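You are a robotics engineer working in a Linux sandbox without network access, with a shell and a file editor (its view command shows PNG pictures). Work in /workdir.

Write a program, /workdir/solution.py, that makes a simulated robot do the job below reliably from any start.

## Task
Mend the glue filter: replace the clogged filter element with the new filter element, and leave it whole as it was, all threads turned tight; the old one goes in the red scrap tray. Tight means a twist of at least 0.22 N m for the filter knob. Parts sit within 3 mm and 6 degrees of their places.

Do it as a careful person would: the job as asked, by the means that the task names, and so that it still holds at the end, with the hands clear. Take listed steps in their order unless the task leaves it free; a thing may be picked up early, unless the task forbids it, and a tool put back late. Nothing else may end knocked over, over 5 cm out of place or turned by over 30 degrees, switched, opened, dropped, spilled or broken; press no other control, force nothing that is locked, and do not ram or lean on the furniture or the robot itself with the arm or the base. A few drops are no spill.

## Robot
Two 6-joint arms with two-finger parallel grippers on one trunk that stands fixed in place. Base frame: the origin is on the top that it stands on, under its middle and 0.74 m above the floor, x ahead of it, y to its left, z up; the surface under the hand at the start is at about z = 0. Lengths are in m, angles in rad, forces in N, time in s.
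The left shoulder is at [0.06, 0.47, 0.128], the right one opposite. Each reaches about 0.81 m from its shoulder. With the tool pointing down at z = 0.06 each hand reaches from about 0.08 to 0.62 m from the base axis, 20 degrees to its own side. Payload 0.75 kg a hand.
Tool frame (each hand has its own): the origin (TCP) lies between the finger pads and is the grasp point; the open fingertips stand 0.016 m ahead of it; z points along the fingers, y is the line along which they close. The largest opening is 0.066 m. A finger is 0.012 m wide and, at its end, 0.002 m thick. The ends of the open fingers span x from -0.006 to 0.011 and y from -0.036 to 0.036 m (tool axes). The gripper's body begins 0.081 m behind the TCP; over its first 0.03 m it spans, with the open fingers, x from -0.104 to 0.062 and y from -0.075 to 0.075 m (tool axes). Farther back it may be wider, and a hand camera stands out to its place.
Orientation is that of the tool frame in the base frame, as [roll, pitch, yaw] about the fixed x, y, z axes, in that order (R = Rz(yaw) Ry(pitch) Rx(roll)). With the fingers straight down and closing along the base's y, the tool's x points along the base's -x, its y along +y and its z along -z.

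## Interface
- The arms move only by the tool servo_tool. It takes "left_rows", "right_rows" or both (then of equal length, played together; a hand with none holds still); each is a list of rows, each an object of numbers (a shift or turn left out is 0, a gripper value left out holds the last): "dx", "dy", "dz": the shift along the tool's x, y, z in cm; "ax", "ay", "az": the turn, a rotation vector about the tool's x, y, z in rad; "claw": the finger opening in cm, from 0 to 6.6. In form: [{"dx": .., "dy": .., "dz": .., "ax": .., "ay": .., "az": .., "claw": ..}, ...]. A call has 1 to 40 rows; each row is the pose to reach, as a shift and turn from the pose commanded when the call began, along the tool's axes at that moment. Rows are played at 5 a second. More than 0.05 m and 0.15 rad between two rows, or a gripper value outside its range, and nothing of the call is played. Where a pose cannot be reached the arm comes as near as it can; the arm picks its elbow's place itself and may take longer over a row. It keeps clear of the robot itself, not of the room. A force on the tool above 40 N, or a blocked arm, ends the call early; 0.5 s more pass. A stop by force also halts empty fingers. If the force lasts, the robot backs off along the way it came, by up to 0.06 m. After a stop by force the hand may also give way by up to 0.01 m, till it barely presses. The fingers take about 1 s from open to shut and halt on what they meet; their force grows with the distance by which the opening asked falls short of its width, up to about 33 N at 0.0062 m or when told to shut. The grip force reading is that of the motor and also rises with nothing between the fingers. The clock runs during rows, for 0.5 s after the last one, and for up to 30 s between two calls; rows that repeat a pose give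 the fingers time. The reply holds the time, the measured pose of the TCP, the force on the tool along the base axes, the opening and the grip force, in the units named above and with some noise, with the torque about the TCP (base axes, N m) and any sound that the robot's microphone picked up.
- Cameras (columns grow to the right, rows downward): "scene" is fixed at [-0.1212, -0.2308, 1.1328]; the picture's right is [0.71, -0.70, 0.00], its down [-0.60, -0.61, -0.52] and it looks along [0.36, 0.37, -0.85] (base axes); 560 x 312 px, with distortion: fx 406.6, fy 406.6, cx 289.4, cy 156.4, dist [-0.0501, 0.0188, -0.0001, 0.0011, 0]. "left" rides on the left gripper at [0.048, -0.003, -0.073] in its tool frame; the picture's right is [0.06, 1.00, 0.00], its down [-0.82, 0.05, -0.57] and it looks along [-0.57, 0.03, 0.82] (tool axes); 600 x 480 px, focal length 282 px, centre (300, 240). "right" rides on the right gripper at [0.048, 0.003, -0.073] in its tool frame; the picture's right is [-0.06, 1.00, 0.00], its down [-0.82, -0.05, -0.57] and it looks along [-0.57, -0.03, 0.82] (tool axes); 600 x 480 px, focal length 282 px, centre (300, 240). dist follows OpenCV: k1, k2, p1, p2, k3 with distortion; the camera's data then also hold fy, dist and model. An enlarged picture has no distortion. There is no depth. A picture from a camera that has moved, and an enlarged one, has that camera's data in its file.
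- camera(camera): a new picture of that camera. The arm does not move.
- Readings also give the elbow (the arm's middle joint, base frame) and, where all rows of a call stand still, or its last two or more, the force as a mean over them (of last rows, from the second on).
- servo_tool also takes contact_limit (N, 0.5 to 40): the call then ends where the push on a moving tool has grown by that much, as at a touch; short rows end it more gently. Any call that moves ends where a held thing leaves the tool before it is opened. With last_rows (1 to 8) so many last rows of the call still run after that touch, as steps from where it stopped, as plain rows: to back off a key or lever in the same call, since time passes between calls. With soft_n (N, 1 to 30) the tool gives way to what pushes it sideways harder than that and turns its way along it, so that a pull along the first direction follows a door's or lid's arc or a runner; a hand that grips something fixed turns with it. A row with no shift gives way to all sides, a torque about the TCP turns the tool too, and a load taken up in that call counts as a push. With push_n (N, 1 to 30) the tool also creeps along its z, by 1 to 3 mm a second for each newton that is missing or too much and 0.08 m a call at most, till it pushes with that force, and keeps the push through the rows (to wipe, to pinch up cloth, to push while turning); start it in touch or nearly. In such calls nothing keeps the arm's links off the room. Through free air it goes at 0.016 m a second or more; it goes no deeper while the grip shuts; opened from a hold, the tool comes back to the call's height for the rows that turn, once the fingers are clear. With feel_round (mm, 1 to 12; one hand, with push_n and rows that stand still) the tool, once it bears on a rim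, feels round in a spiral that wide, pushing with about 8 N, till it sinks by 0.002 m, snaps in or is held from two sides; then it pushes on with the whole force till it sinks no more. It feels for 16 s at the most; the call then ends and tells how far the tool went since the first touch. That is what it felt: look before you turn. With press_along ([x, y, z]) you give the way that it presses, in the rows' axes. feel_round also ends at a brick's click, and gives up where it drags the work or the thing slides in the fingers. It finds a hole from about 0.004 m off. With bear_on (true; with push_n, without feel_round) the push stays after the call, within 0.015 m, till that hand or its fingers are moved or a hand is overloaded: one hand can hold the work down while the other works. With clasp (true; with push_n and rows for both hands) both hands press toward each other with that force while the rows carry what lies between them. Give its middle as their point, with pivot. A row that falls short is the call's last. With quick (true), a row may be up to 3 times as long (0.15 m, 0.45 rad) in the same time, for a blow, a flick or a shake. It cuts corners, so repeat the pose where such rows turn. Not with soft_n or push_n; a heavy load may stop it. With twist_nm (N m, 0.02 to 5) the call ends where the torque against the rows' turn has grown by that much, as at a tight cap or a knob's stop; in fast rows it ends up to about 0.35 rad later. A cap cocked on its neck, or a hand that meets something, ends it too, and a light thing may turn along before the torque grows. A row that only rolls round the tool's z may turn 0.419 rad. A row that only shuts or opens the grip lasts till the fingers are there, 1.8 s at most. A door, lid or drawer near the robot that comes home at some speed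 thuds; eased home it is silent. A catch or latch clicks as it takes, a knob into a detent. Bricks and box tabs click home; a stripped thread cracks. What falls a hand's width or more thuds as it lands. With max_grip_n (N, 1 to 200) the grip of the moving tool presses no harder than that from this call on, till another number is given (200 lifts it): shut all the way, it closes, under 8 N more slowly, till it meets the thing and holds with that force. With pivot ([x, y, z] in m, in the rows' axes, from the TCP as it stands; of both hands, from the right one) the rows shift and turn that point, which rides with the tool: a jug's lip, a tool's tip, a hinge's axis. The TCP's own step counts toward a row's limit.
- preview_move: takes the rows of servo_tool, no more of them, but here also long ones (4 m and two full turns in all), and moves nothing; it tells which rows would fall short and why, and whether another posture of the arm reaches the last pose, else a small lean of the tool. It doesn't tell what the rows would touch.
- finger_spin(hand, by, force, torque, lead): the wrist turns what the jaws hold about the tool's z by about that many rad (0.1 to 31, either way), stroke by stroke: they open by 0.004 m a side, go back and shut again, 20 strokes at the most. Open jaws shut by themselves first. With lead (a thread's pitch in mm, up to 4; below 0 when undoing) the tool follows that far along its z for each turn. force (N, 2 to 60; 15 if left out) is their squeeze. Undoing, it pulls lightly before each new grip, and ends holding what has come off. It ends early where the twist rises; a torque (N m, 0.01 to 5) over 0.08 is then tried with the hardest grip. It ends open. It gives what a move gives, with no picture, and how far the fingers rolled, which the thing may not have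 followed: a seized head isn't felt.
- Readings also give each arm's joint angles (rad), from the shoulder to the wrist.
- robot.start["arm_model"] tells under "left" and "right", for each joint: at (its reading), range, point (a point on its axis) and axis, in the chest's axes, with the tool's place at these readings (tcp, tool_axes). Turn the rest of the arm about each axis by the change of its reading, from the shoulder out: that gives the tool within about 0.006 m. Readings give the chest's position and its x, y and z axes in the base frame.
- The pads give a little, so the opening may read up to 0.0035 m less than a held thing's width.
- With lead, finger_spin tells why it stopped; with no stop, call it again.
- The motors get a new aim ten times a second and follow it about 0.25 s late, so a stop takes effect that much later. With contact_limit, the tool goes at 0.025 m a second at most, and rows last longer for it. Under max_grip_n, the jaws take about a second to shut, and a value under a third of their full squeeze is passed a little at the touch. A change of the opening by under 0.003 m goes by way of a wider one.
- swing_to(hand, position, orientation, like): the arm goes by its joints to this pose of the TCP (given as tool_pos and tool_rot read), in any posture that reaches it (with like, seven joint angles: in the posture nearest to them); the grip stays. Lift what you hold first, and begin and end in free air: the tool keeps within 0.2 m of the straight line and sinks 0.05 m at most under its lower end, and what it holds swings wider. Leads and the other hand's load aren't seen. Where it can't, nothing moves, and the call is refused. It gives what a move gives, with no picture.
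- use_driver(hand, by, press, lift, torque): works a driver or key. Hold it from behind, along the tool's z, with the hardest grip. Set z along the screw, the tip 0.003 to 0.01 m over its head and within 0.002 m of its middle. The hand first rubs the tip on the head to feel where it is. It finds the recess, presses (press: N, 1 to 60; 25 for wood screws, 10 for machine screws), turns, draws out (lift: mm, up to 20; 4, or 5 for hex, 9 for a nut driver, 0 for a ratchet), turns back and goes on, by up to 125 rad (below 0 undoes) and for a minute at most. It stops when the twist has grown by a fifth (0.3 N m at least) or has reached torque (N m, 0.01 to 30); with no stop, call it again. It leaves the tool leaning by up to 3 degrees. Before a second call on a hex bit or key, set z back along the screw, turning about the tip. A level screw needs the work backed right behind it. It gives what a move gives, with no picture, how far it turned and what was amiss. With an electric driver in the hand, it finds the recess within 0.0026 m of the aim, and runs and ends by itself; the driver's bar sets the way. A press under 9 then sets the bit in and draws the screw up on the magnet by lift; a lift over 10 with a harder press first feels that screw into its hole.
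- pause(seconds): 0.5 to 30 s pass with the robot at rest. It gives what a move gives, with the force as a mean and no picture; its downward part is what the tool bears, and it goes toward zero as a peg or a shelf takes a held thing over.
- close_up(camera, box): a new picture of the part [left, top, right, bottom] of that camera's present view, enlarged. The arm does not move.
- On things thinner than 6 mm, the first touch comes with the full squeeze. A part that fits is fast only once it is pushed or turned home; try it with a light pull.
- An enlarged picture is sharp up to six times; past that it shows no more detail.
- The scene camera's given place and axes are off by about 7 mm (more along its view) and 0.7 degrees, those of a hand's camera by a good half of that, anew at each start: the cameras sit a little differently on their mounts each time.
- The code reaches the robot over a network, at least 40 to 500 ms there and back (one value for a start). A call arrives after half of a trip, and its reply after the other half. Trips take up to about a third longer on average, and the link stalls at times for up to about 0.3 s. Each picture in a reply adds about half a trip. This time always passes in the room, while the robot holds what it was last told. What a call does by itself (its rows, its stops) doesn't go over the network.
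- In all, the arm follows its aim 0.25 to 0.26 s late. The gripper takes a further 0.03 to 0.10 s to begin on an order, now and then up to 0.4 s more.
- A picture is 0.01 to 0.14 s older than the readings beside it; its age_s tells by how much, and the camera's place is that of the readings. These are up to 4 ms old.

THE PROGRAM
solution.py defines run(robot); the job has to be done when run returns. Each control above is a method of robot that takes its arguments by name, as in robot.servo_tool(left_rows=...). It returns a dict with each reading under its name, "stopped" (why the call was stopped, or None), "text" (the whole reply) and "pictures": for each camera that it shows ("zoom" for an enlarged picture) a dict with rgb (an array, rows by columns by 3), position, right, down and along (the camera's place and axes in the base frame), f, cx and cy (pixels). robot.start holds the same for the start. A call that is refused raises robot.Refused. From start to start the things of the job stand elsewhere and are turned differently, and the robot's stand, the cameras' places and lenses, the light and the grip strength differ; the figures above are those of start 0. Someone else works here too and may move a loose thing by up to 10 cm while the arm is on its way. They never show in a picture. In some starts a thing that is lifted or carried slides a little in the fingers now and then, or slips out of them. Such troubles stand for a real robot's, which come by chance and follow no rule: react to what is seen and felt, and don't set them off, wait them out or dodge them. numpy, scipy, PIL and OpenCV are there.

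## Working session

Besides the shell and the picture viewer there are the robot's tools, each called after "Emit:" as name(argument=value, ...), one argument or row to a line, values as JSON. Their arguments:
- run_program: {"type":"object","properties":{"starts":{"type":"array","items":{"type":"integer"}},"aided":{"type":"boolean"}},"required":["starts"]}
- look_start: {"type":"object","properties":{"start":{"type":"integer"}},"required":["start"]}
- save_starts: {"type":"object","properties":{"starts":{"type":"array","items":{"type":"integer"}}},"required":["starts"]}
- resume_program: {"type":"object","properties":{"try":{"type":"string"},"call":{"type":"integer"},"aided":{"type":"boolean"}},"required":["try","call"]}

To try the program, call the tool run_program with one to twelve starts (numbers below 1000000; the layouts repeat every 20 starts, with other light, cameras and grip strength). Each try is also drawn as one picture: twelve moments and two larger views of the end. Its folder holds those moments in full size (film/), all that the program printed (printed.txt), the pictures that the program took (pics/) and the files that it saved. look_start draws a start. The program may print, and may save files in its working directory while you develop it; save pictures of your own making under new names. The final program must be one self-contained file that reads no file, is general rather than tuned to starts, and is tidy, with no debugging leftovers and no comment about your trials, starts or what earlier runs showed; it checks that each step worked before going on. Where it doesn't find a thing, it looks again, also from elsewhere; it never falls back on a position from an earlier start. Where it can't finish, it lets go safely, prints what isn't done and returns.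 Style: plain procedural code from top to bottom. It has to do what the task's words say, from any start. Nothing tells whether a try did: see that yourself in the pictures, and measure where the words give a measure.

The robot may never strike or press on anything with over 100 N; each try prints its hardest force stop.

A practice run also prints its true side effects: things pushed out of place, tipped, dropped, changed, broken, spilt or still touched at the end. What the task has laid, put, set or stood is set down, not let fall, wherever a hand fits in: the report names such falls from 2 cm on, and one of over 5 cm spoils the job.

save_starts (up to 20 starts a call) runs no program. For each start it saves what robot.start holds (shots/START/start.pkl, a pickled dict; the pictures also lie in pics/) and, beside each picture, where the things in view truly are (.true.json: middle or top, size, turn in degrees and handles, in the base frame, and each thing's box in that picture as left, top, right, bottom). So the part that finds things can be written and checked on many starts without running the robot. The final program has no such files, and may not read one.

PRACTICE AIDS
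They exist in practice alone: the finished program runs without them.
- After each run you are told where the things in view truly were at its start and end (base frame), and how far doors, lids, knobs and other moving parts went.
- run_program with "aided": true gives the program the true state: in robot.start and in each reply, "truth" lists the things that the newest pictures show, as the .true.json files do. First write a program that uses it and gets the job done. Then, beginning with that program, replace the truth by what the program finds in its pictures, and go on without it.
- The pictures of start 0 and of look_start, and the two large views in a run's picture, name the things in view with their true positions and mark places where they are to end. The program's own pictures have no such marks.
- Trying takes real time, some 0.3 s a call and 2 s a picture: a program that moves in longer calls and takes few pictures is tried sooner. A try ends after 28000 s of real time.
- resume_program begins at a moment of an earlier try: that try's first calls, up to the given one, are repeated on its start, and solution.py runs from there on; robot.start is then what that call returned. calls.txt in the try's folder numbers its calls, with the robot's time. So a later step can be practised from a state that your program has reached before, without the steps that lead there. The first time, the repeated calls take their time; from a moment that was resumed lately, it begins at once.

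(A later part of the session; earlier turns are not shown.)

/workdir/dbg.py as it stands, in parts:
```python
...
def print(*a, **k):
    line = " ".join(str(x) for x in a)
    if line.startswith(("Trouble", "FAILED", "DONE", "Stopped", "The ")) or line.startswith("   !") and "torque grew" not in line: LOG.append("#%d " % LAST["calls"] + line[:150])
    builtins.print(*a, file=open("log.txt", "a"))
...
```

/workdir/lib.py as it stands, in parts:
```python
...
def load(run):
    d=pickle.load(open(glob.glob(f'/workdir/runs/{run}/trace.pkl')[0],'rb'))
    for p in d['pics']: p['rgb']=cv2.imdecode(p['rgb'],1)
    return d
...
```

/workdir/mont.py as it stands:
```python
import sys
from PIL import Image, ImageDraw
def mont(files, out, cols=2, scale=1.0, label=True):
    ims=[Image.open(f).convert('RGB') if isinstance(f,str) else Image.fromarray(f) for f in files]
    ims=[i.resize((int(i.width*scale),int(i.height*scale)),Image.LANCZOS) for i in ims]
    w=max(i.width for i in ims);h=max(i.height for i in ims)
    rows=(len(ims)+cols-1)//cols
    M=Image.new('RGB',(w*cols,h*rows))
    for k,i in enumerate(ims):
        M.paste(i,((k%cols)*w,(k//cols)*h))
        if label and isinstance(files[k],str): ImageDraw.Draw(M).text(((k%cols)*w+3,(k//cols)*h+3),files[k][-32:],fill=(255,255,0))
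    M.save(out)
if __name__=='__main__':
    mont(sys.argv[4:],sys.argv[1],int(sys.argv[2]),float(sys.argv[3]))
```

Emit:
run_program(
  starts=[45,21,23,29,34,36,37,38],
  aided=true,
)

```text
start 45: the program crashed; ended at 378 s after 185 calls; force stops 0; side effects: ft bowl is still touched; picture: runs/033_start45/film.png
truly, at the start (base frame, m): new filter element middle [0.218, 0.114, 0.03], turned 170.0 degrees; filter housing middle [0.102, 0.03, 0.087], turned 90.0 degrees; filter knob middle [0.102, 0.03, 0.155], turned 90.0 degrees; red scrap tray top [0.002, -0.25, 0.004], turned 90.0 degrees; red scrap tray middle [0.002, -0.25, 0.018], turned 90.0 degrees
truly, at the end (base frame, m): new filter element middle [0.218, 0.114, 0.03], turned 170.0 degrees; element gasket middle [0.102, 0.03, 0.107], turned 90.0 degrees; end disc middle [0.102, 0.03, 0.118], turned 90.0 degrees; filter housing middle [0.245, 0.28, 0.168], turned -130.0 degrees; fibre washer middle [0.083, 0.268, 0.003], turned 91.0 degrees; filter knob middle [0.083, 0.208, 0.012], turned -50.0 degrees; clogged filter element middle [0.102, 0.03, 0.073], turned 90.0 degrees; red scrap tray top [0.002, -0.25, 0.004], turned 90.0 degrees; red scrap tray middle [0.002, -0.25, 0.018], turned 90.0 degrees
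Traceback (most recent call last):
  File "solution.py", line 1665, in run
    persist(world, step, world["parts"][name])
    ~~~~~~~^^^^^^^^^^^^^^^^^^^^^^^^^^^^^^^^^^^
  File "solution.py", line 1627, in persist
    return step(world, part)
  File "solution.py", line 1586, in take_off
    put_aside(take(world, part), world)
    ~~~~~~~~~^^^^^^^^^^^^^^^^^^^^^^^^^^
  File "solution.py", line 1380, in put_aside
    if room > 0.008 and is_bare(arm, view, spot):
                        ~~~~~~~^^^^^^^^^^^^^^^^^
  File "solution.py", line 1348, in is_bare
    print("  bare", pixels.shape[1], len(points), np.sum(sample(tint(view, "table"), pixels, 1.0) < 0.3))
                                                         ~~~~~~^^^^^^^^^^^^^^^^^^^^^^^^^^^^^^^^^^
  File "solution.py", line 397, in sample
    return cv2.remap(image, pixels[..., 0], pixels[..., 1], cv2.INTER_LINEAR, borderValue=(outside,) * 3)
           ~~~~~~~~~^^^^^^^^^^^^^^^^^^^^^^^^^^^^^^^^^^^^^^^^^^^^^^^^^^^^^^^^^^^^^^^^^^^^^^^^^^^^^^^^^^^^^
cv2.error: OpenCV(4.12.0) /io/opencv/modules/imgproc/src/imgwarp.cpp:1703: error: (-215:Assertion failed) !_map1.empty() in function 'remap'

start 21: the program crashed; ended at 737 s after 289 calls; force stops 0; side effects: ft bowl is still touched; picture: runs/033_start21/film.png
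truly, at the start (base frame, m): new filter element middle [0.107, -0.147, 0.03], turned -156.0 degrees; filter housing middle [0.148, 0.02, 0.087], turned -90.0 degrees; filter knob middle [0.148, 0.02, 0.155], turned -90.0 degrees; red scrap tray top [0.248, 0.3, 0.004], turned -90.0 degrees; red scrap tray middle [0.248, 0.3, 0.018], turned -90.0 degrees; leaflet middle [0.433, -0.09, 0.133], turned -75.0 degrees
truly, at the end (base frame, m): new filter element middle [0.148, 0.02, 0.073], turned -158.0 degrees; element gasket middle [0.147, 0.02, 0.107], turned -90.0 degrees; end disc middle [0.147, 0.02, 0.118], turned -91.0 degrees; filter housing middle [0.284, 0.146, 0.16], turned -160.0 degrees; fibre washer middle [0.1, 0.262, 0.003], turned -95.0 degrees; filter knob middle [0.11, 0.203, 0.012], turned -166.0 degrees; clogged filter element middle [0.247, 0.302, 0.034], turned -55.0 degrees; red scrap tray top [0.248, 0.307, 0.004], turned -93.0 degrees; red scrap tray middle [0.248, 0.307, 0.018], turned -93.0 degrees; leaflet middle [0.445, -0.093, 0.133], turned -79.0 degrees
Traceback (most recent call last):
  File "solution.py", line 1665, in run
    persist(world, step, world["parts"][name])
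    ~~~~~~~^^^^^^^^^^^^^^^^^^^^^^^^^^^^^^^^^^^
  File "solution.py", line 1627, in persist
    return step(world, part)
  File "solution.py", line 1596, in put_on
    put_on_rod(fetch(world, part, world["site"] + (ROD_TOP + 0.012) * UP), world)
               ~~~~~^^^^^^^^^^^^^^^^^^^^^^^^^^^^^^^^^^^^^^^^^^^^^^^^^^^^^
  File "solution.py", line 1577, in fetch
    put_aside(arm, world)
    ~~~~~~~~~^^^^^^^^^^^^
  File "solution.py", line 1380, in put_aside
    if room > 0.008 and is_bare(arm, view, spot):
                        ~~~~~~~^^^^^^^^^^^^^^^^^
  File "solution.py", line 1348, in is_bare
    print("  bare", pixels.shape[1], len(points), np.sum(sample(tint(view, "table"), pixels, 1.0) < 0.3))
                                                         ~~~~~~^^^^^^^^^^^^^^^^^^^^^^^^^^^^^^^^^^
  File "solution.py", line 397, in sample
    return cv2.remap(image, pixels[..., 0], pixels[..., 1], cv2.INTER_LINEAR, borderValue=(outside,) * 3)
           ~~~~~~~~~^^^^^^^^^^^^^^^^^^^^^^^^^^^^^^^^^^^^^^^^^^^^^^^^^^^^^^^^^^^^^^^^^^^^^^^^^^^^^^^^^^^^^
cv2.error: OpenCV(4.12.0) /io/opencv/modules/imgproc/src/imgwarp.cpp:1703: error: (-215:Assertion failed) !_map1.empty() in function 'remap'

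start 23: the program ran to its end; ended at 820 s after 402 calls; force stops 0; side effects: none; picture: runs/033_start23/film.png
truly, at the start (base frame, m): new filter element middle [0.263, 0.131, 0.03], turned -152.0 degrees; filter housing middle [0.148, 0.07, 0.087], turned -90.0 degrees; filter knob middle [0.148, 0.07, 0.155], turned -90.0 degrees; red scrap tray top [0.248, 0.35, 0.004], turned -90.0 degrees; red scrap tray middle [0.248, 0.35, 0.018], turned -90.0 degrees; leaflet middle [0.465, 0.161, 0.133], turned -100.0 degrees
truly, at the end (base frame, m): filter housing middle [0.149, 0.07, 0.087], turned -68.0 degrees; filter knob middle [0.148, 0.07, 0.155], turned 142.0 degrees; clogged filter element middle [0.249, 0.346, 0.034], turned -47.0 degrees; red scrap tray top [0.248, 0.35, 0.004], turned -90.0 degrees; red scrap tray middle [0.248, 0.35, 0.018], turned -90.0 degrees; leaflet middle [0.465, 0.161, 0.133], turned -100.0 degrees
#131 The test drops it from [0.028 0.107 0.191]
#132    ! left 283.1 None ['heard: thud']
#133 Trouble: the left arm did not get through (test drop)
#178    ! left 404.1 stopped in row 7 (left hand): the force on the tool changed by as much as was asked; the commanded pose now lies on the row's line, as
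#251 The test drops it from [0.14 0.07 0.16]
#258 Trouble: the housing has left the fingers
#401 The filter has its new element and is tight; the old one is in the tray.

start 29: the program ran to its end; ended at 829 s after 335 calls; force stops 0; side effects: none; picture: runs/033_start29/film.png
truly, at the start (base frame, m): new filter element middle [0.238, 0.086, 0.03], turned 150.0 degrees; filter housing middle [0.102, 0.03, 0.087], turned 90.0 degrees; filter knob middle [0.102, 0.03, 0.155], turned 90.0 degrees; red scrap tray top [0.002, -0.25, 0.004], turned 90.0 degrees; red scrap tray middle [0.002, -0.25, 0.018], turned 90.0 degrees
truly, at the end (base frame, m): filter housing middle [0.095, 0.028, 0.115], turned 95.0 degrees; clogged filter element middle [0.001, -0.239, 0.034], turned 111.0 degrees; red scrap tray top [0.002, -0.25, 0.004], turned 90.0 degrees
#160 The test drops it from [0.1   0.031 0.17 ]
#161    ! left 360.9 None ['heard: thud']
#162 Trouble: the left arm did not get through (test drop)
#288 The test drops it from [0.103 0.032 0.171]
#289    ! left 691.3 None ['heard: thud']
#290 Trouble: the left arm did not get through (test drop)
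#299 Trouble: no arm can take the housing where it is
#306 Trouble: no arm can take the housing where it is
#313 Trouble: no arm can take the housing where it is
#320 Trouble: no arm can take the housing where it is
#327 Trouble: no arm can take the housing where it is
#334 Trouble: no arm can take the housing where it is
#334 Stopped, as it went wrong too often with the housing. Not done: putting on the housing, putting on the washer, putting on the knob, tightening the kno

start 34: the program ran to its end; ended at 1054 s after 433 calls; force stops 0; side effects: none; picture: runs/033_start34/film.png
truly, at the start (base frame, m): new filter element middle [0.291, 0.023, 0.03], turned 38.0 degrees; filter housing middle [0.148, 0.02, 0.087], turned -90.0 degrees; filter knob middle [0.148, 0.02, 0.155], turned -90.0 degrees; red scrap tray top [0.248, 0.3, 0.004], turned -90.0 degrees; red scrap tray middle [0.248, 0.3, 0.018], turned -90.0 degrees
truly, at the end (base frame, m): filter housing middle [0.148, 0.02, 0.087], turned -89.0 degrees; filter knob middle [0.148, 0.02, 0.155], turned 64.0 degrees; clogged filter element middle [0.25, 0.293, 0.034], turned -53.0 degrees; red scrap tray top [0.248, 0.3, 0.004], turned -90.0 degrees; red scrap tray middle [0.248, 0.3, 0.018], turned -90.0 degrees
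#146 The test drops it from [0.257 0.122 0.085]
#148 Trouble: the left arm did not get through (test drop)
#274 The test drops it from [0.137 0.017 0.173]
#276 Trouble: the left arm did not get through (test drop)
#432 The filter has its new element and is tight; the old one is in the tray.

start 36: the program ran to its end; ended at 937 s after 443 calls; force stops 0; side effects: none; picture: runs/033_start36/film.png
truly, at the start (base frame, m): new filter element middle [0.129, -0.149, 0.03], turned -164.0 degrees; filter housing middle [0.148, 0.02, 0.087], turned -90.0 degrees; filter knob middle [0.148, 0.02, 0.155], turned -90.0 degrees; red scrap tray top [0.248, 0.3, 0.004], turned -90.0 degrees; red scrap tray middle [0.248, 0.3, 0.018], turned -90.0 degrees; leaflet middle [0.433, -0.033, 0.133], turned -92.0 degrees
truly, at the end (base frame, m): filter housing middle [0.148, 0.019, 0.087], turned -135.0 degrees; filter knob middle [0.148, 0.02, 0.155], turned 98.0 degrees; clogged filter element middle [0.246, 0.299, 0.034], turned -51.0 degrees; red scrap tray top [0.248, 0.3, 0.004], turned -90.0 degrees; red scrap tray middle [0.248, 0.3, 0.018], turned -90.0 degrees
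#136 The test drops it from [0.148 0.017 0.157]
#138 Trouble: the housing did not come up with the fingers
#278 The test drops it from [0.235 0.126 0.065]
#280 Trouble: the left arm did not get through (test drop)
#442 The filter has its new element and is tight; the old one is in the tray.

start 37: the program ran to its end; ended at 1020 s after 418 calls; force stops 0; side effects: none; picture: runs/033_start37/film.png
truly, at the start (base frame, m): new filter element middle [0.09, -0.184, 0.03], turned -88.0 degrees; filter housing middle [0.148, -0.03, 0.087], turned -90.0 degrees; filter knob middle [0.148, -0.03, 0.155], turned -90.0 degrees; red scrap tray top [0.248, 0.25, 0.004], turned -90.0 degrees; leaflet middle [0.393, -0.114, 0.133], turned -99.0 degrees; red scrap tray middle [0.248, 0.25, 0.018], turned -90.0 degrees
truly, at the end (base frame, m): filter housing middle [0.147, -0.03, 0.087], turned -92.0 degrees; filter knob middle [0.148, -0.03, 0.155], turned 134.0 degrees; clogged filter element middle [0.242, 0.241, 0.034], turned -59.0 degrees; red scrap tray middle [0.248, 0.25, 0.018], turned -90.0 degrees; leaflet middle [0.393, -0.114, 0.133], turned -99.0 degrees
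#134 The test drops it from [ 0.224 -0.232  0.134]
#135    ! right 333.0 None ['heard: thud']
#136 Trouble: the right arm did not get through (test drop)
#253 The test drops it from [ 0.162 -0.039  0.173]
#254    ! right 656.0 None ['heard: thud']
#255 Trouble: the right arm did not get through (test drop)
#417 The filter has its new element and is tight; the old one is in the tray.

start 38: the program ran to its end; ended at 955 s after 450 calls; force stops 0; side effects: none; picture: runs/033_start38/film.png
truly, at the start (base frame, m): new filter element middle [0.168, -0.152, 0.03], turned -47.0 degrees; filter housing middle [0.148, 0.02, 0.087], turned -90.0 degrees; filter knob middle [0.148, 0.02, 0.155], turned -90.0 degrees; red scrap tray top [0.248, 0.3, 0.004], turned -90.0 degrees; red scrap tray middle [0.248, 0.3, 0.018], turned -90.0 degrees; leaflet middle [0.44, 0.04, 0.133], turned -87.0 degrees
truly, at the end (base frame, m): filter housing middle [0.148, 0.021, 0.087], turned -19.0 degrees; filter knob middle [0.148, 0.02, 0.155], turned 54.0 degrees; clogged filter element middle [0.247, 0.298, 0.034], turned -50.0 degrees; red scrap tray top [0.248, 0.3, 0.004], turned -90.0 degrees; red scrap tray middle [0.248, 0.3, 0.018], turned -90.0 degrees
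#151 The test drops it from [0.16  0.027 0.169]
#153 Trouble: the left arm did not get through (test drop)
#174    ! left 387.2 stopped in row 7 (left hand): the force on the tool changed by as much as was asked; the commanded pose now lies on the row's line, as
#286 The test drops it from [0.203 0.081 0.149]
#287    ! left 630.2 None ['heard: thud']
#288 Trouble: the left arm did not get through (test drop)
#449 The filter has its new element and is tight; the old one is in the tray.
```

```bash
cd /workdir && for s in 45 21 29; do echo "--- $s"; grep -v "guess\|stock" runs/033_start$s/log.txt | awk '/The test drops/{c=26} c-->0' | cut -c1-175 | grep -v "hover\|  down\|settled"; done | head -130
```

```text
--- 45
The test drops it from [0.167 0.139 0.149]
   ! left 318.1 None ['heard: thud']
Trouble: the left arm did not get through (test drop)
  see #173 housing missing foot [162.2 144.9  36.6] moved [-37.8 -33.3 -15.4] tilt [45.8 34.1] share 0.91 TRUE [0.207, 0.182, 0.027] foot [-0.011, 0.065] tilt 90
  see #174 housing missing foot [162.3 145.   36.8] moved [-53.9  38.  -15.2] tilt [45.9 34. ] share 0.88 TRUE [0.207, 0.182, 0.027] foot [-0.011, 0.065] tilt 90
  see #176 housing missing foot [163.6 144.8  30.8] moved [-40.2 -31.   -1.8] tilt [45.6 34.7] share 0.87 TRUE [0.207, 0.182, 0.027] foot [-0.011, 0.065] tilt 90
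  see #178 housing on table foot [165.3 145.6  28. ] moved [ 1.7  0.7 -2.9] tilt [45.4 35. ] share 0.62 TRUE [0.207, 0.182, 0.027] foot [-0.011, 0.065] tilt 90
grip left t 362.8 p [225.9 192.9  38.4] tilt [-28.67 -21.58] w 52.9 g 33.2 F [-0.6, -1.1, 1.1] M [0.03, 0.06, -0.08] 
  see #181 housing held foot [164.5 145.2  26.4] moved [-0.8 -0.4 -1.5] tilt [45.  35.4] share 0.56 TRUE [0.206, 0.182, 0.027] foot [-0.011, 0.064] tilt 90
  hold [-53.2   1.1  58. ] [44.6 -1.1]
lifted left t 366.0 p [225.8 194.6  94.7] tilt [-28.72 -21.02] w 52.9 g 32.5 F [0.0, -0.4, -2.4] M [-0.01, -0.23, 0.08] 
  see #185 housing held foot [245.2 274.2 116.4] moved [-0.4  0.3 -0.2] tilt [-0.1 -0.4] share 0.59 TRUE [0.245, 0.28, 0.168] foot [0.117, 0.22] tilt 0
  hold [-53.    1.3  58.5] [44.6 -1.2]
--- 21
The test drops it from [0.22  0.083 0.144]
   ! left 334.3 None ['heard: thud']
Trouble: the left arm did not get through (test drop)
  see #143 housing missing foot [221.6  83.8  -0.5] moved [ -3.7   7.2 -52.5] tilt [0.1 0.2] share 0.53 TRUE [0.229, 0.085, 0.052] foot [0.0, 0.104] tilt 0
  see #145 housing missing foot [223.9  84.9  11.7] moved [  2.3   0.9 -39.8] tilt [-2.4  1.5] share 0.69 TRUE [0.229, 0.085, 0.052] foot [0.0, 0.104] tilt 0
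  see #147 housing on table foot [221.3  84.8   1. ] moved [ -0.5  -1.5 -10.7] tilt [-0.1  0. ] share 0.38 TRUE [0.229, 0.085, 0.052] foot [0.0, 0.104] tilt 0
Trouble: the housing is not where it was
  see #150 housing missing foot [242.2  69.5  16.4] moved [ 17.5  -6.4 -35.6] tilt [-14.   11.2] share 0.67 TRUE [0.229, 0.085, 0.052] foot [0.0, 0.104] tilt 0
  see #152 housing missing foot [221.1  85.1   0.7] moved [ -8.4   5.4 -65.1] tilt [ 0.2 -0.3] share 0.82 TRUE [0.229, 0.085, 0.052] foot [0.0, 0.104] tilt 0
== taking off the housing: call 152
  see #154 disc on rod foot [140.3  19.6 110.9] moved [ 0.2  0.1 -0.1] tilt [-0.   0.1] share 0.90 TRUE [0.148, 0.02, 0.118] foot [0.111, 0.125] tilt 0
grip left t 385.3 p [141.1  16.7 132.9] tilt [-0.06  0.16] w 18.7 g 22.6 F [-0.1, 2.1, -0.3] M [0.0, 0.03, 0.02] 
  see #157 disc held foot [140.1  19.4 110.7] moved [-0.  -0.1 -0.3] tilt [-0.2  0.6] share 0.82 TRUE [0.148, 0.02, 0.118] foot [0.111, 0.125] tilt 0
  hold [ 2.7 -0.5 22.2] [ 0.8 -0.1]
lifted left t 389.1 p [140.7  17.5 189.5] tilt [-0.05  0.11] w 18.7 g 22.9 F [-0.1, -1.6, -0.7] M [0.06, 0.05, -0.04] 
  see #160 disc held foot [ 44.4 137.1 119.8] moved [-0.4 -0.6 -0.9] tilt [-0.1  1.1] share 1.00 TRUE [0.053, 0.138, 0.128] foot [0.121, 0.135] tilt 1
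  hold [ 2.  -0.6 23.1] [ 1.7 -0.7]
  bare 1005 1005 0
   set down left t 401.1 miss [ 0.6  0.6 -0.8] deg [ 0.2  0.1 -0.1] F [-0.9, -2.8, 2.1]
  see #165 disc on table foot [ 56.8 165.9  -0. ] moved [ 0.2  0.5 -0. ] tilt [0.  0.1] share 1.00 TRUE [0.065, 0.166, 0.007] foot [0.0, 0.014] tilt 0
== taking off the disc: call 165
  see #167 gasket on rod foot [140.   19.9 103.3] moved [-0.1  0.4  0.3] tilt [-0.  0.] share 0.89 TRUE [0.148, 0.02, 0.107] foot [0.103, 0.111] tilt 0
The test drops it from [0.199 0.069 0.106]
Trouble: the left arm did not get through (test drop)
  see #270 housing missing foot [170.2 162.7  -0. ] moved [ -7.9   9.7 -52. ] tilt [-0.2  0.9] share 0.48 TRUE [0.193, 0.184, 0.027] foot [-0.005, 0.058] tilt 90
  see #271 housing missing foot [ 403.9 -290.5    0. ] moved [  36.  -183.5  -52. ] tilt [0.1 0.1] share 0.05 TRUE [0.193, 0.184, 0.027] foot [-0.005, 0.058] tilt 90
  see #273 housing missing foot [153.  143.5  30.2] moved [-17.  -20.  -21.8] tilt [35.7 44.8] share 0.56 TRUE [0.193, 0.184, 0.027] foot [-0.005, 0.058] tilt 90
  see #278 housing missing foot [212.6 216.7  26.6] moved [ 28.3  32.  -25.4] tilt [-36.1 -44.5] share 0.76 TRUE [0.193, 0.184, 0.027] foot [-0.005, 0.058] tilt 90
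  see #280 housing missing foot [212.2 218.1  30.8] moved [32.4 41.8  5.3] tilt [-35.6 -44.9] share 0.58 TRUE [0.193, 0.184, 0.027] foot [-0.005, 0.058] tilt 90
  see #282 housing on table foot [212.2 216.6  26.7] moved [-0.  -1.5 -4.1] tilt [-35.8 -44.7] share 0.71 TRUE [0.193, 0.184, 0.027] foot [-0.005, 0.058] tilt 90
grip left t 721.2 p [164.2 158.5  38. ] tilt [18.07 22.7 ] w 52.5 g 32.8 F [1.1, 0.3, 0.0] M [-0.02, 0.05, -0.05] 
  see #286 housing held foot [211.9 217.8  26.3] moved [-0.3  1.2 -0.4] tilt [-36.2 -44.4] share 0.78 TRUE [0.193, 0.185, 0.027] foot [-0.005, 0.058] tilt 90
  hold [-59.6  -0.5  48.7] [49.4  0.7]
lifted left t 725.0 p [163.9 161.1  93.1] tilt [18.05 23.33] w 52.5 g 33.1 F [-0.8, 1.9, -4.0] M [-0.13, 0.03, -0.05] 
  see #289 housing held foot [276.7 146.5 116. ] moved [-0.3 -0.6 -0.2] tilt [-0.1 -1. ] share 0.62 TRUE [0.284, 0.146, 0.16] foot [0.107, 0.212] tilt 179
  hold [-59.6  -1.1  49.1] [49.4  1. ]
--- 29
The test drops it from [0.1   0.031 0.17 ]
   ! left 360.9 None ['heard: thud']
Trouble: the left arm did not get through (test drop)
  see #165 housing missing foot [99.1 30.  34.8] moved [ -0.6   0.3 -61.2] tilt [ 0.  -0.1] share 0.62 TRUE [0.102, 0.03, 0.087] foot [0.035, 0.139] tilt 0
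  see #167 housing on rod foot [98.6 29.8 35.1] moved [-1.1  0.2  0.3] tilt [ 0.5 -0. ] share 0.66 TRUE [0.102, 0.03, 0.087] foot [0.035, 0.139] tilt 0
grip left t 379.7 p [99.7 26.6 89.9] tilt [-0.21  0.12] w 53.3 g 32.1 F [0.8, -2.6, 0.4] M [0.06, -0.05, -0.03] 
  see #170 housing held foot [98.7 30.1 35.2] moved [-1.   0.4  0.4] tilt [ 0.2 -0.1] share 0.69 TRUE [0.101, 0.03, 0.087] foot [0.035, 0.139] tilt 0
  hold [ 3.4 -0.5 54.7] [ 0. -0.]
lifted left t 385.4 p [ 99.3  27.1 220.6] tilt [-0.2   0.52] w 53.3 g 33.1 F [0.0, -0.3, -1.2] M [0.07, -0.01, 0.0] 
  see #173 housing held foot [-74.1 228.2 118.5] moved [ 0.2  0.1 -0.1] tilt [-0.1  0.2] share 0.92 TRUE [-0.074, 0.227, 0.17] foot [0.118, 0.222] tilt 0
  hold [ 3.6 -0.3 54.7] [ 0.2 -0.1]
  bare 1195 1581 0
   set down left t 398.8 miss [-0.4 -0.5  0.8] deg [-0.1  0.1 -0.1] F [1.2, 2.0, -2.1]
  see #178 housing on table foot [-60.8 252.8  -0.4] moved [-0.2 -0.4 -0.4] tilt [0.  0.3] share 0.49 TRUE [-0.06, 0.252, 0.052] foot [0.0, 0.104] tilt 0
== taking off the housing: call 178
  see #180 disc on rod foot [ 99.8  30.  111.1] moved [0.  0.3 0.1] tilt [-0.1  0.2] share 0.83 TRUE [0.102, 0.03, 0.118] foot [0.111, 0.125] tilt 0
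grip left t 419.4 p [100.4  26.6 133.8] tilt [ 0.05 -0.03] w 18.9 g 22.9 F [0.5, -1.1, 0.1] M [-0.07, 0.06, -0.03] 
  see #184 disc held foot [ 99.9  30.1 110.4] moved [ 0.2  0.4 -0.6] tilt [-0.1  0.6] share 0.87 TRUE [0.102, 0.03, 0.118] foot [0.111, 0.125] tilt 0
  hold [ 3.5 -0.2 23.4] [0.6 0. ]
lifted left t 423.3 p [101.5  27.1 190.9] tilt [0.02 0.02] w 18.9 g 22.8 F [-0.5, 0.7, -0.7] M [0.05, -0.01, 0.02] 
The test drops it from [0.103 0.032 0.171]
   ! left 691.3 None ['heard: thud']
Trouble: the left arm did not get through (test drop)
  see #294 housing missing foot [101.9  30.6  68.6] moved [  2.2   0.9 -27.4] tilt [-1.7  1.2] share 0.14 TRUE [0.095, 0.028, 0.115] foot [0.056, 0.174] tilt 16
  see #297 housing missing foot [ 80.6  23.4 157. ] moved [ -5.9  20.5 105. ] tilt [15.   5.5] share 0.84 TRUE [0.095, 0.028, 0.115] foot [0.056, 0.174] tilt 16
  see #299 housing missing foot [ 81.   23.3 156.6] moved [-13.2  -5.1  49.6] tilt [15.   5.5] share 0.84 TRUE [0.095, 0.028, 0.115] foot [0.056, 0.174] tilt 16
Trouble: no arm can take the housing where it is
  see #301 housing missing foot [104.9  32.   65.7] moved [  5.2   2.4 -30.3] tilt [-3.9 -0.9] share 0.26 TRUE [0.095, 0.028, 0.115] foot [0.056, 0.174] tilt 16
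  see #304 housing missing foot [ 81.1  23.2 156.8] moved [ -8.4  20.4 104.8] tilt [15.   5.5] share 0.83 TRUE [0.095, 0.028, 0.115] foot [0.056, 0.174] tilt 16
  see #306 housing missing foot [ 80.9  23.3 156.6] moved [-13.8  -4.8  49.8] tilt [15.   5.5] share 0.84 TRUE [0.095, 0.028, 0.115] foot [0.056, 0.174] tilt 16
Trouble: no arm can take the housing where it is
  see #308 housing missing foot [100.7  30.   65.9] moved [  1.    0.4 -30.1] tilt [-0.9  1.5] share 0.12 TRUE [0.095, 0.028, 0.115] foot [0.056, 0.174] tilt 16
  see #311 housing missing foot [ 81.1  23.4 156.7] moved [ -8.4  20.2 104.7] tilt [15.   5.5] share 0.83 TRUE [0.095, 0.028, 0.115] foot [0.056, 0.174] tilt 16
  see #313 housing missing foot [ 80.9  23.3 156.6] moved [-13.8  -5.1  49.8] tilt [15.   5.5] share 0.83 TRUE [0.095, 0.028, 0.115] foot [0.056, 0.174] tilt 16
Trouble: no arm can take the housing where it is
  see #315 housing missing foot [100.2  30.1  65.4] moved [  0.4   0.4 -30.6] tilt [-1.3  2.1] share 0.16 TRUE [0.095, 0.028, 0.115] foot [0.056, 0.174] tilt 16
  see #318 housing missing foot [ 80.9  23.3 156.6] moved [ -8.1  20.4 104.6] tilt [15.   5.5] share 0.83 TRUE [0.095, 0.028, 0.115] foot [0.056, 0.174] tilt 16
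  see #320 housing missing foot [ 80.9  23.4 156.6] moved [-13.6  -4.8  49.9] tilt [15.   5.5] share 0.84 TRUE [0.095, 0.028, 0.115] foot [0.056, 0.174] tilt 16
Trouble: no arm can take the housing where it is
  see #322 housing missing foot [104.7  31.9  66.8] moved [  5.    2.2 -29.2] tilt [-3.3 -1.6] share 0.25 TRUE [0.095, 0.028, 0.115] foot [0.056, 0.174] tilt 16
  see #325 housing missing foot [ 81.1  23.3 156.7] moved [ -8.2  20.1 104.7] tilt [15.   5.5] share 0.83 TRUE [0.095, 0.028, 0.115] foot [0.056, 0.174] tilt 16
  see #327 housing missing foot [ 81.1  23.2 156.6] moved [-13.6  -5.1  49.9] tilt [15.   5.5] share 0.84 TRUE [0.095, 0.028, 0.115] foot [0.056, 0.174] tilt 16
Trouble: no arm can take the housing where it is
  see #329 housing missing foot [105.1  32.2  64.1] moved [  5.3   2.5 -31.9] tilt [-4.5 -0.6] share 0.30 TRUE [0.095, 0.028, 0.115] foot [0.056, 0.174] tilt 16
  see #332 housing missing foot [ 80.9  23.5 156.8] moved [ -8.1  20.6 104.8] tilt [15.   5.5] share 0.83 TRUE [0.095, 0.028, 0.115] foot [0.056, 0.174] tilt 16
  see #334 housing missing foot [ 81.   23.3 156.4] moved [-13.5  -5.2  49.5] tilt [14.9  5.6] share 0.83 TRUE [0.095, 0.028, 0.115] foot [0.056, 0.174] tilt 16
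```

```bash
cd /workdir && ls runs/033_start21/*.pkl runs/033_start45/*.pkl | tr '\n' ' '; python3 - <<'EOF'
from mont import mont
import glob
fs=[]
for run,calls in (('033_start21',(270,273,278,280,282,286)),('033_start45',(173,176,178)),('033_start29',(294,297,299))):
    for c in calls:
        f=glob.glob(f'/workdir/runs/{run}/pics/{c:03d}_*.png'); print(run,c,f); fs+=f
mont(fs,'v/a.png',4,0.6)
EOF
```

```text
runs/033_start21/state_116.pkl runs/033_start21/state_129.pkl runs/033_start21/state_152.pkl runs/033_start21/state_165.pkl runs/033_start21/state_178.pkl runs/033_start21/state_192.pkl runs/033_start21/state_214.pkl runs/033_start21/state_234.pkl runs/033_start21/state_254.pkl runs/033_start21/state_51.pkl runs/033_start45/state_147.pkl runs/033_start45/state_160.pkl runs/033_start45/state_46.pkl 033_start21 270 []
033_start21 273 ['/workdir/runs/033_start21/pics/273_zoom.png']
033_start21 278 ['/workdir/runs/033_start21/pics/278_zoom.png']
033_start21 280 ['/workdir/runs/033_start21/pics/280_left.png']
033_start21 282 ['/workdir/runs/033_start21/pics/282_zoom.png']
033_start21 286 []
033_start45 173 []
033_start45 176 ['/workdir/runs/033_start45/pics/176_zoom.png']
033_start45 178 ['/workdir/runs/033_start45/pics/178_zoom.png']
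033_start29 294 []
033_start29 297 []
033_start29 299 ['/workdir/runs/033_start29/pics/299_zoom.png']
```

```bash
cd /workdir && ls runs/033_start21/pics/*.png | tail -12 | xargs -n1 basename | tr '\n' ' '; echo; ls runs/033_start45/pics/*.png | tail -9 | xargs -n1 basename| tr '\n' ' '; echo; python3 - <<'EOF'
from mont import mont
import glob
from lib import *
a=sorted(glob.glob('/workdir/runs/033_start21/pics/*.png'))[-10:]; b=sorted(glob.glob('/workdir/runs/033_start45/pics/*.png'))[-6:]
d=load('033_start29'); c=[p['rgb'] for p in d['pics'] if p.get('call') in (294,299)]
fs=[f for f in a+b if 'zoom' in f][:10]+c
mont(fs,'v/a.png',4,0.58)
EOF
```

```text
307_zoom.png 315_left.png 316_zoom.png 317_zoom.png 320_zoom.png 322_left.png 324_left.png 325_zoom.png 327_zoom.png 329_zoom.png 334_zoom.png 337_left.png 
193_zoom.png 196_zoom.png 204_left.png 205_zoom.png 206_zoom.png 209_zoom.png 211_zoom.png 215_zoom.png 219_left.png 
```

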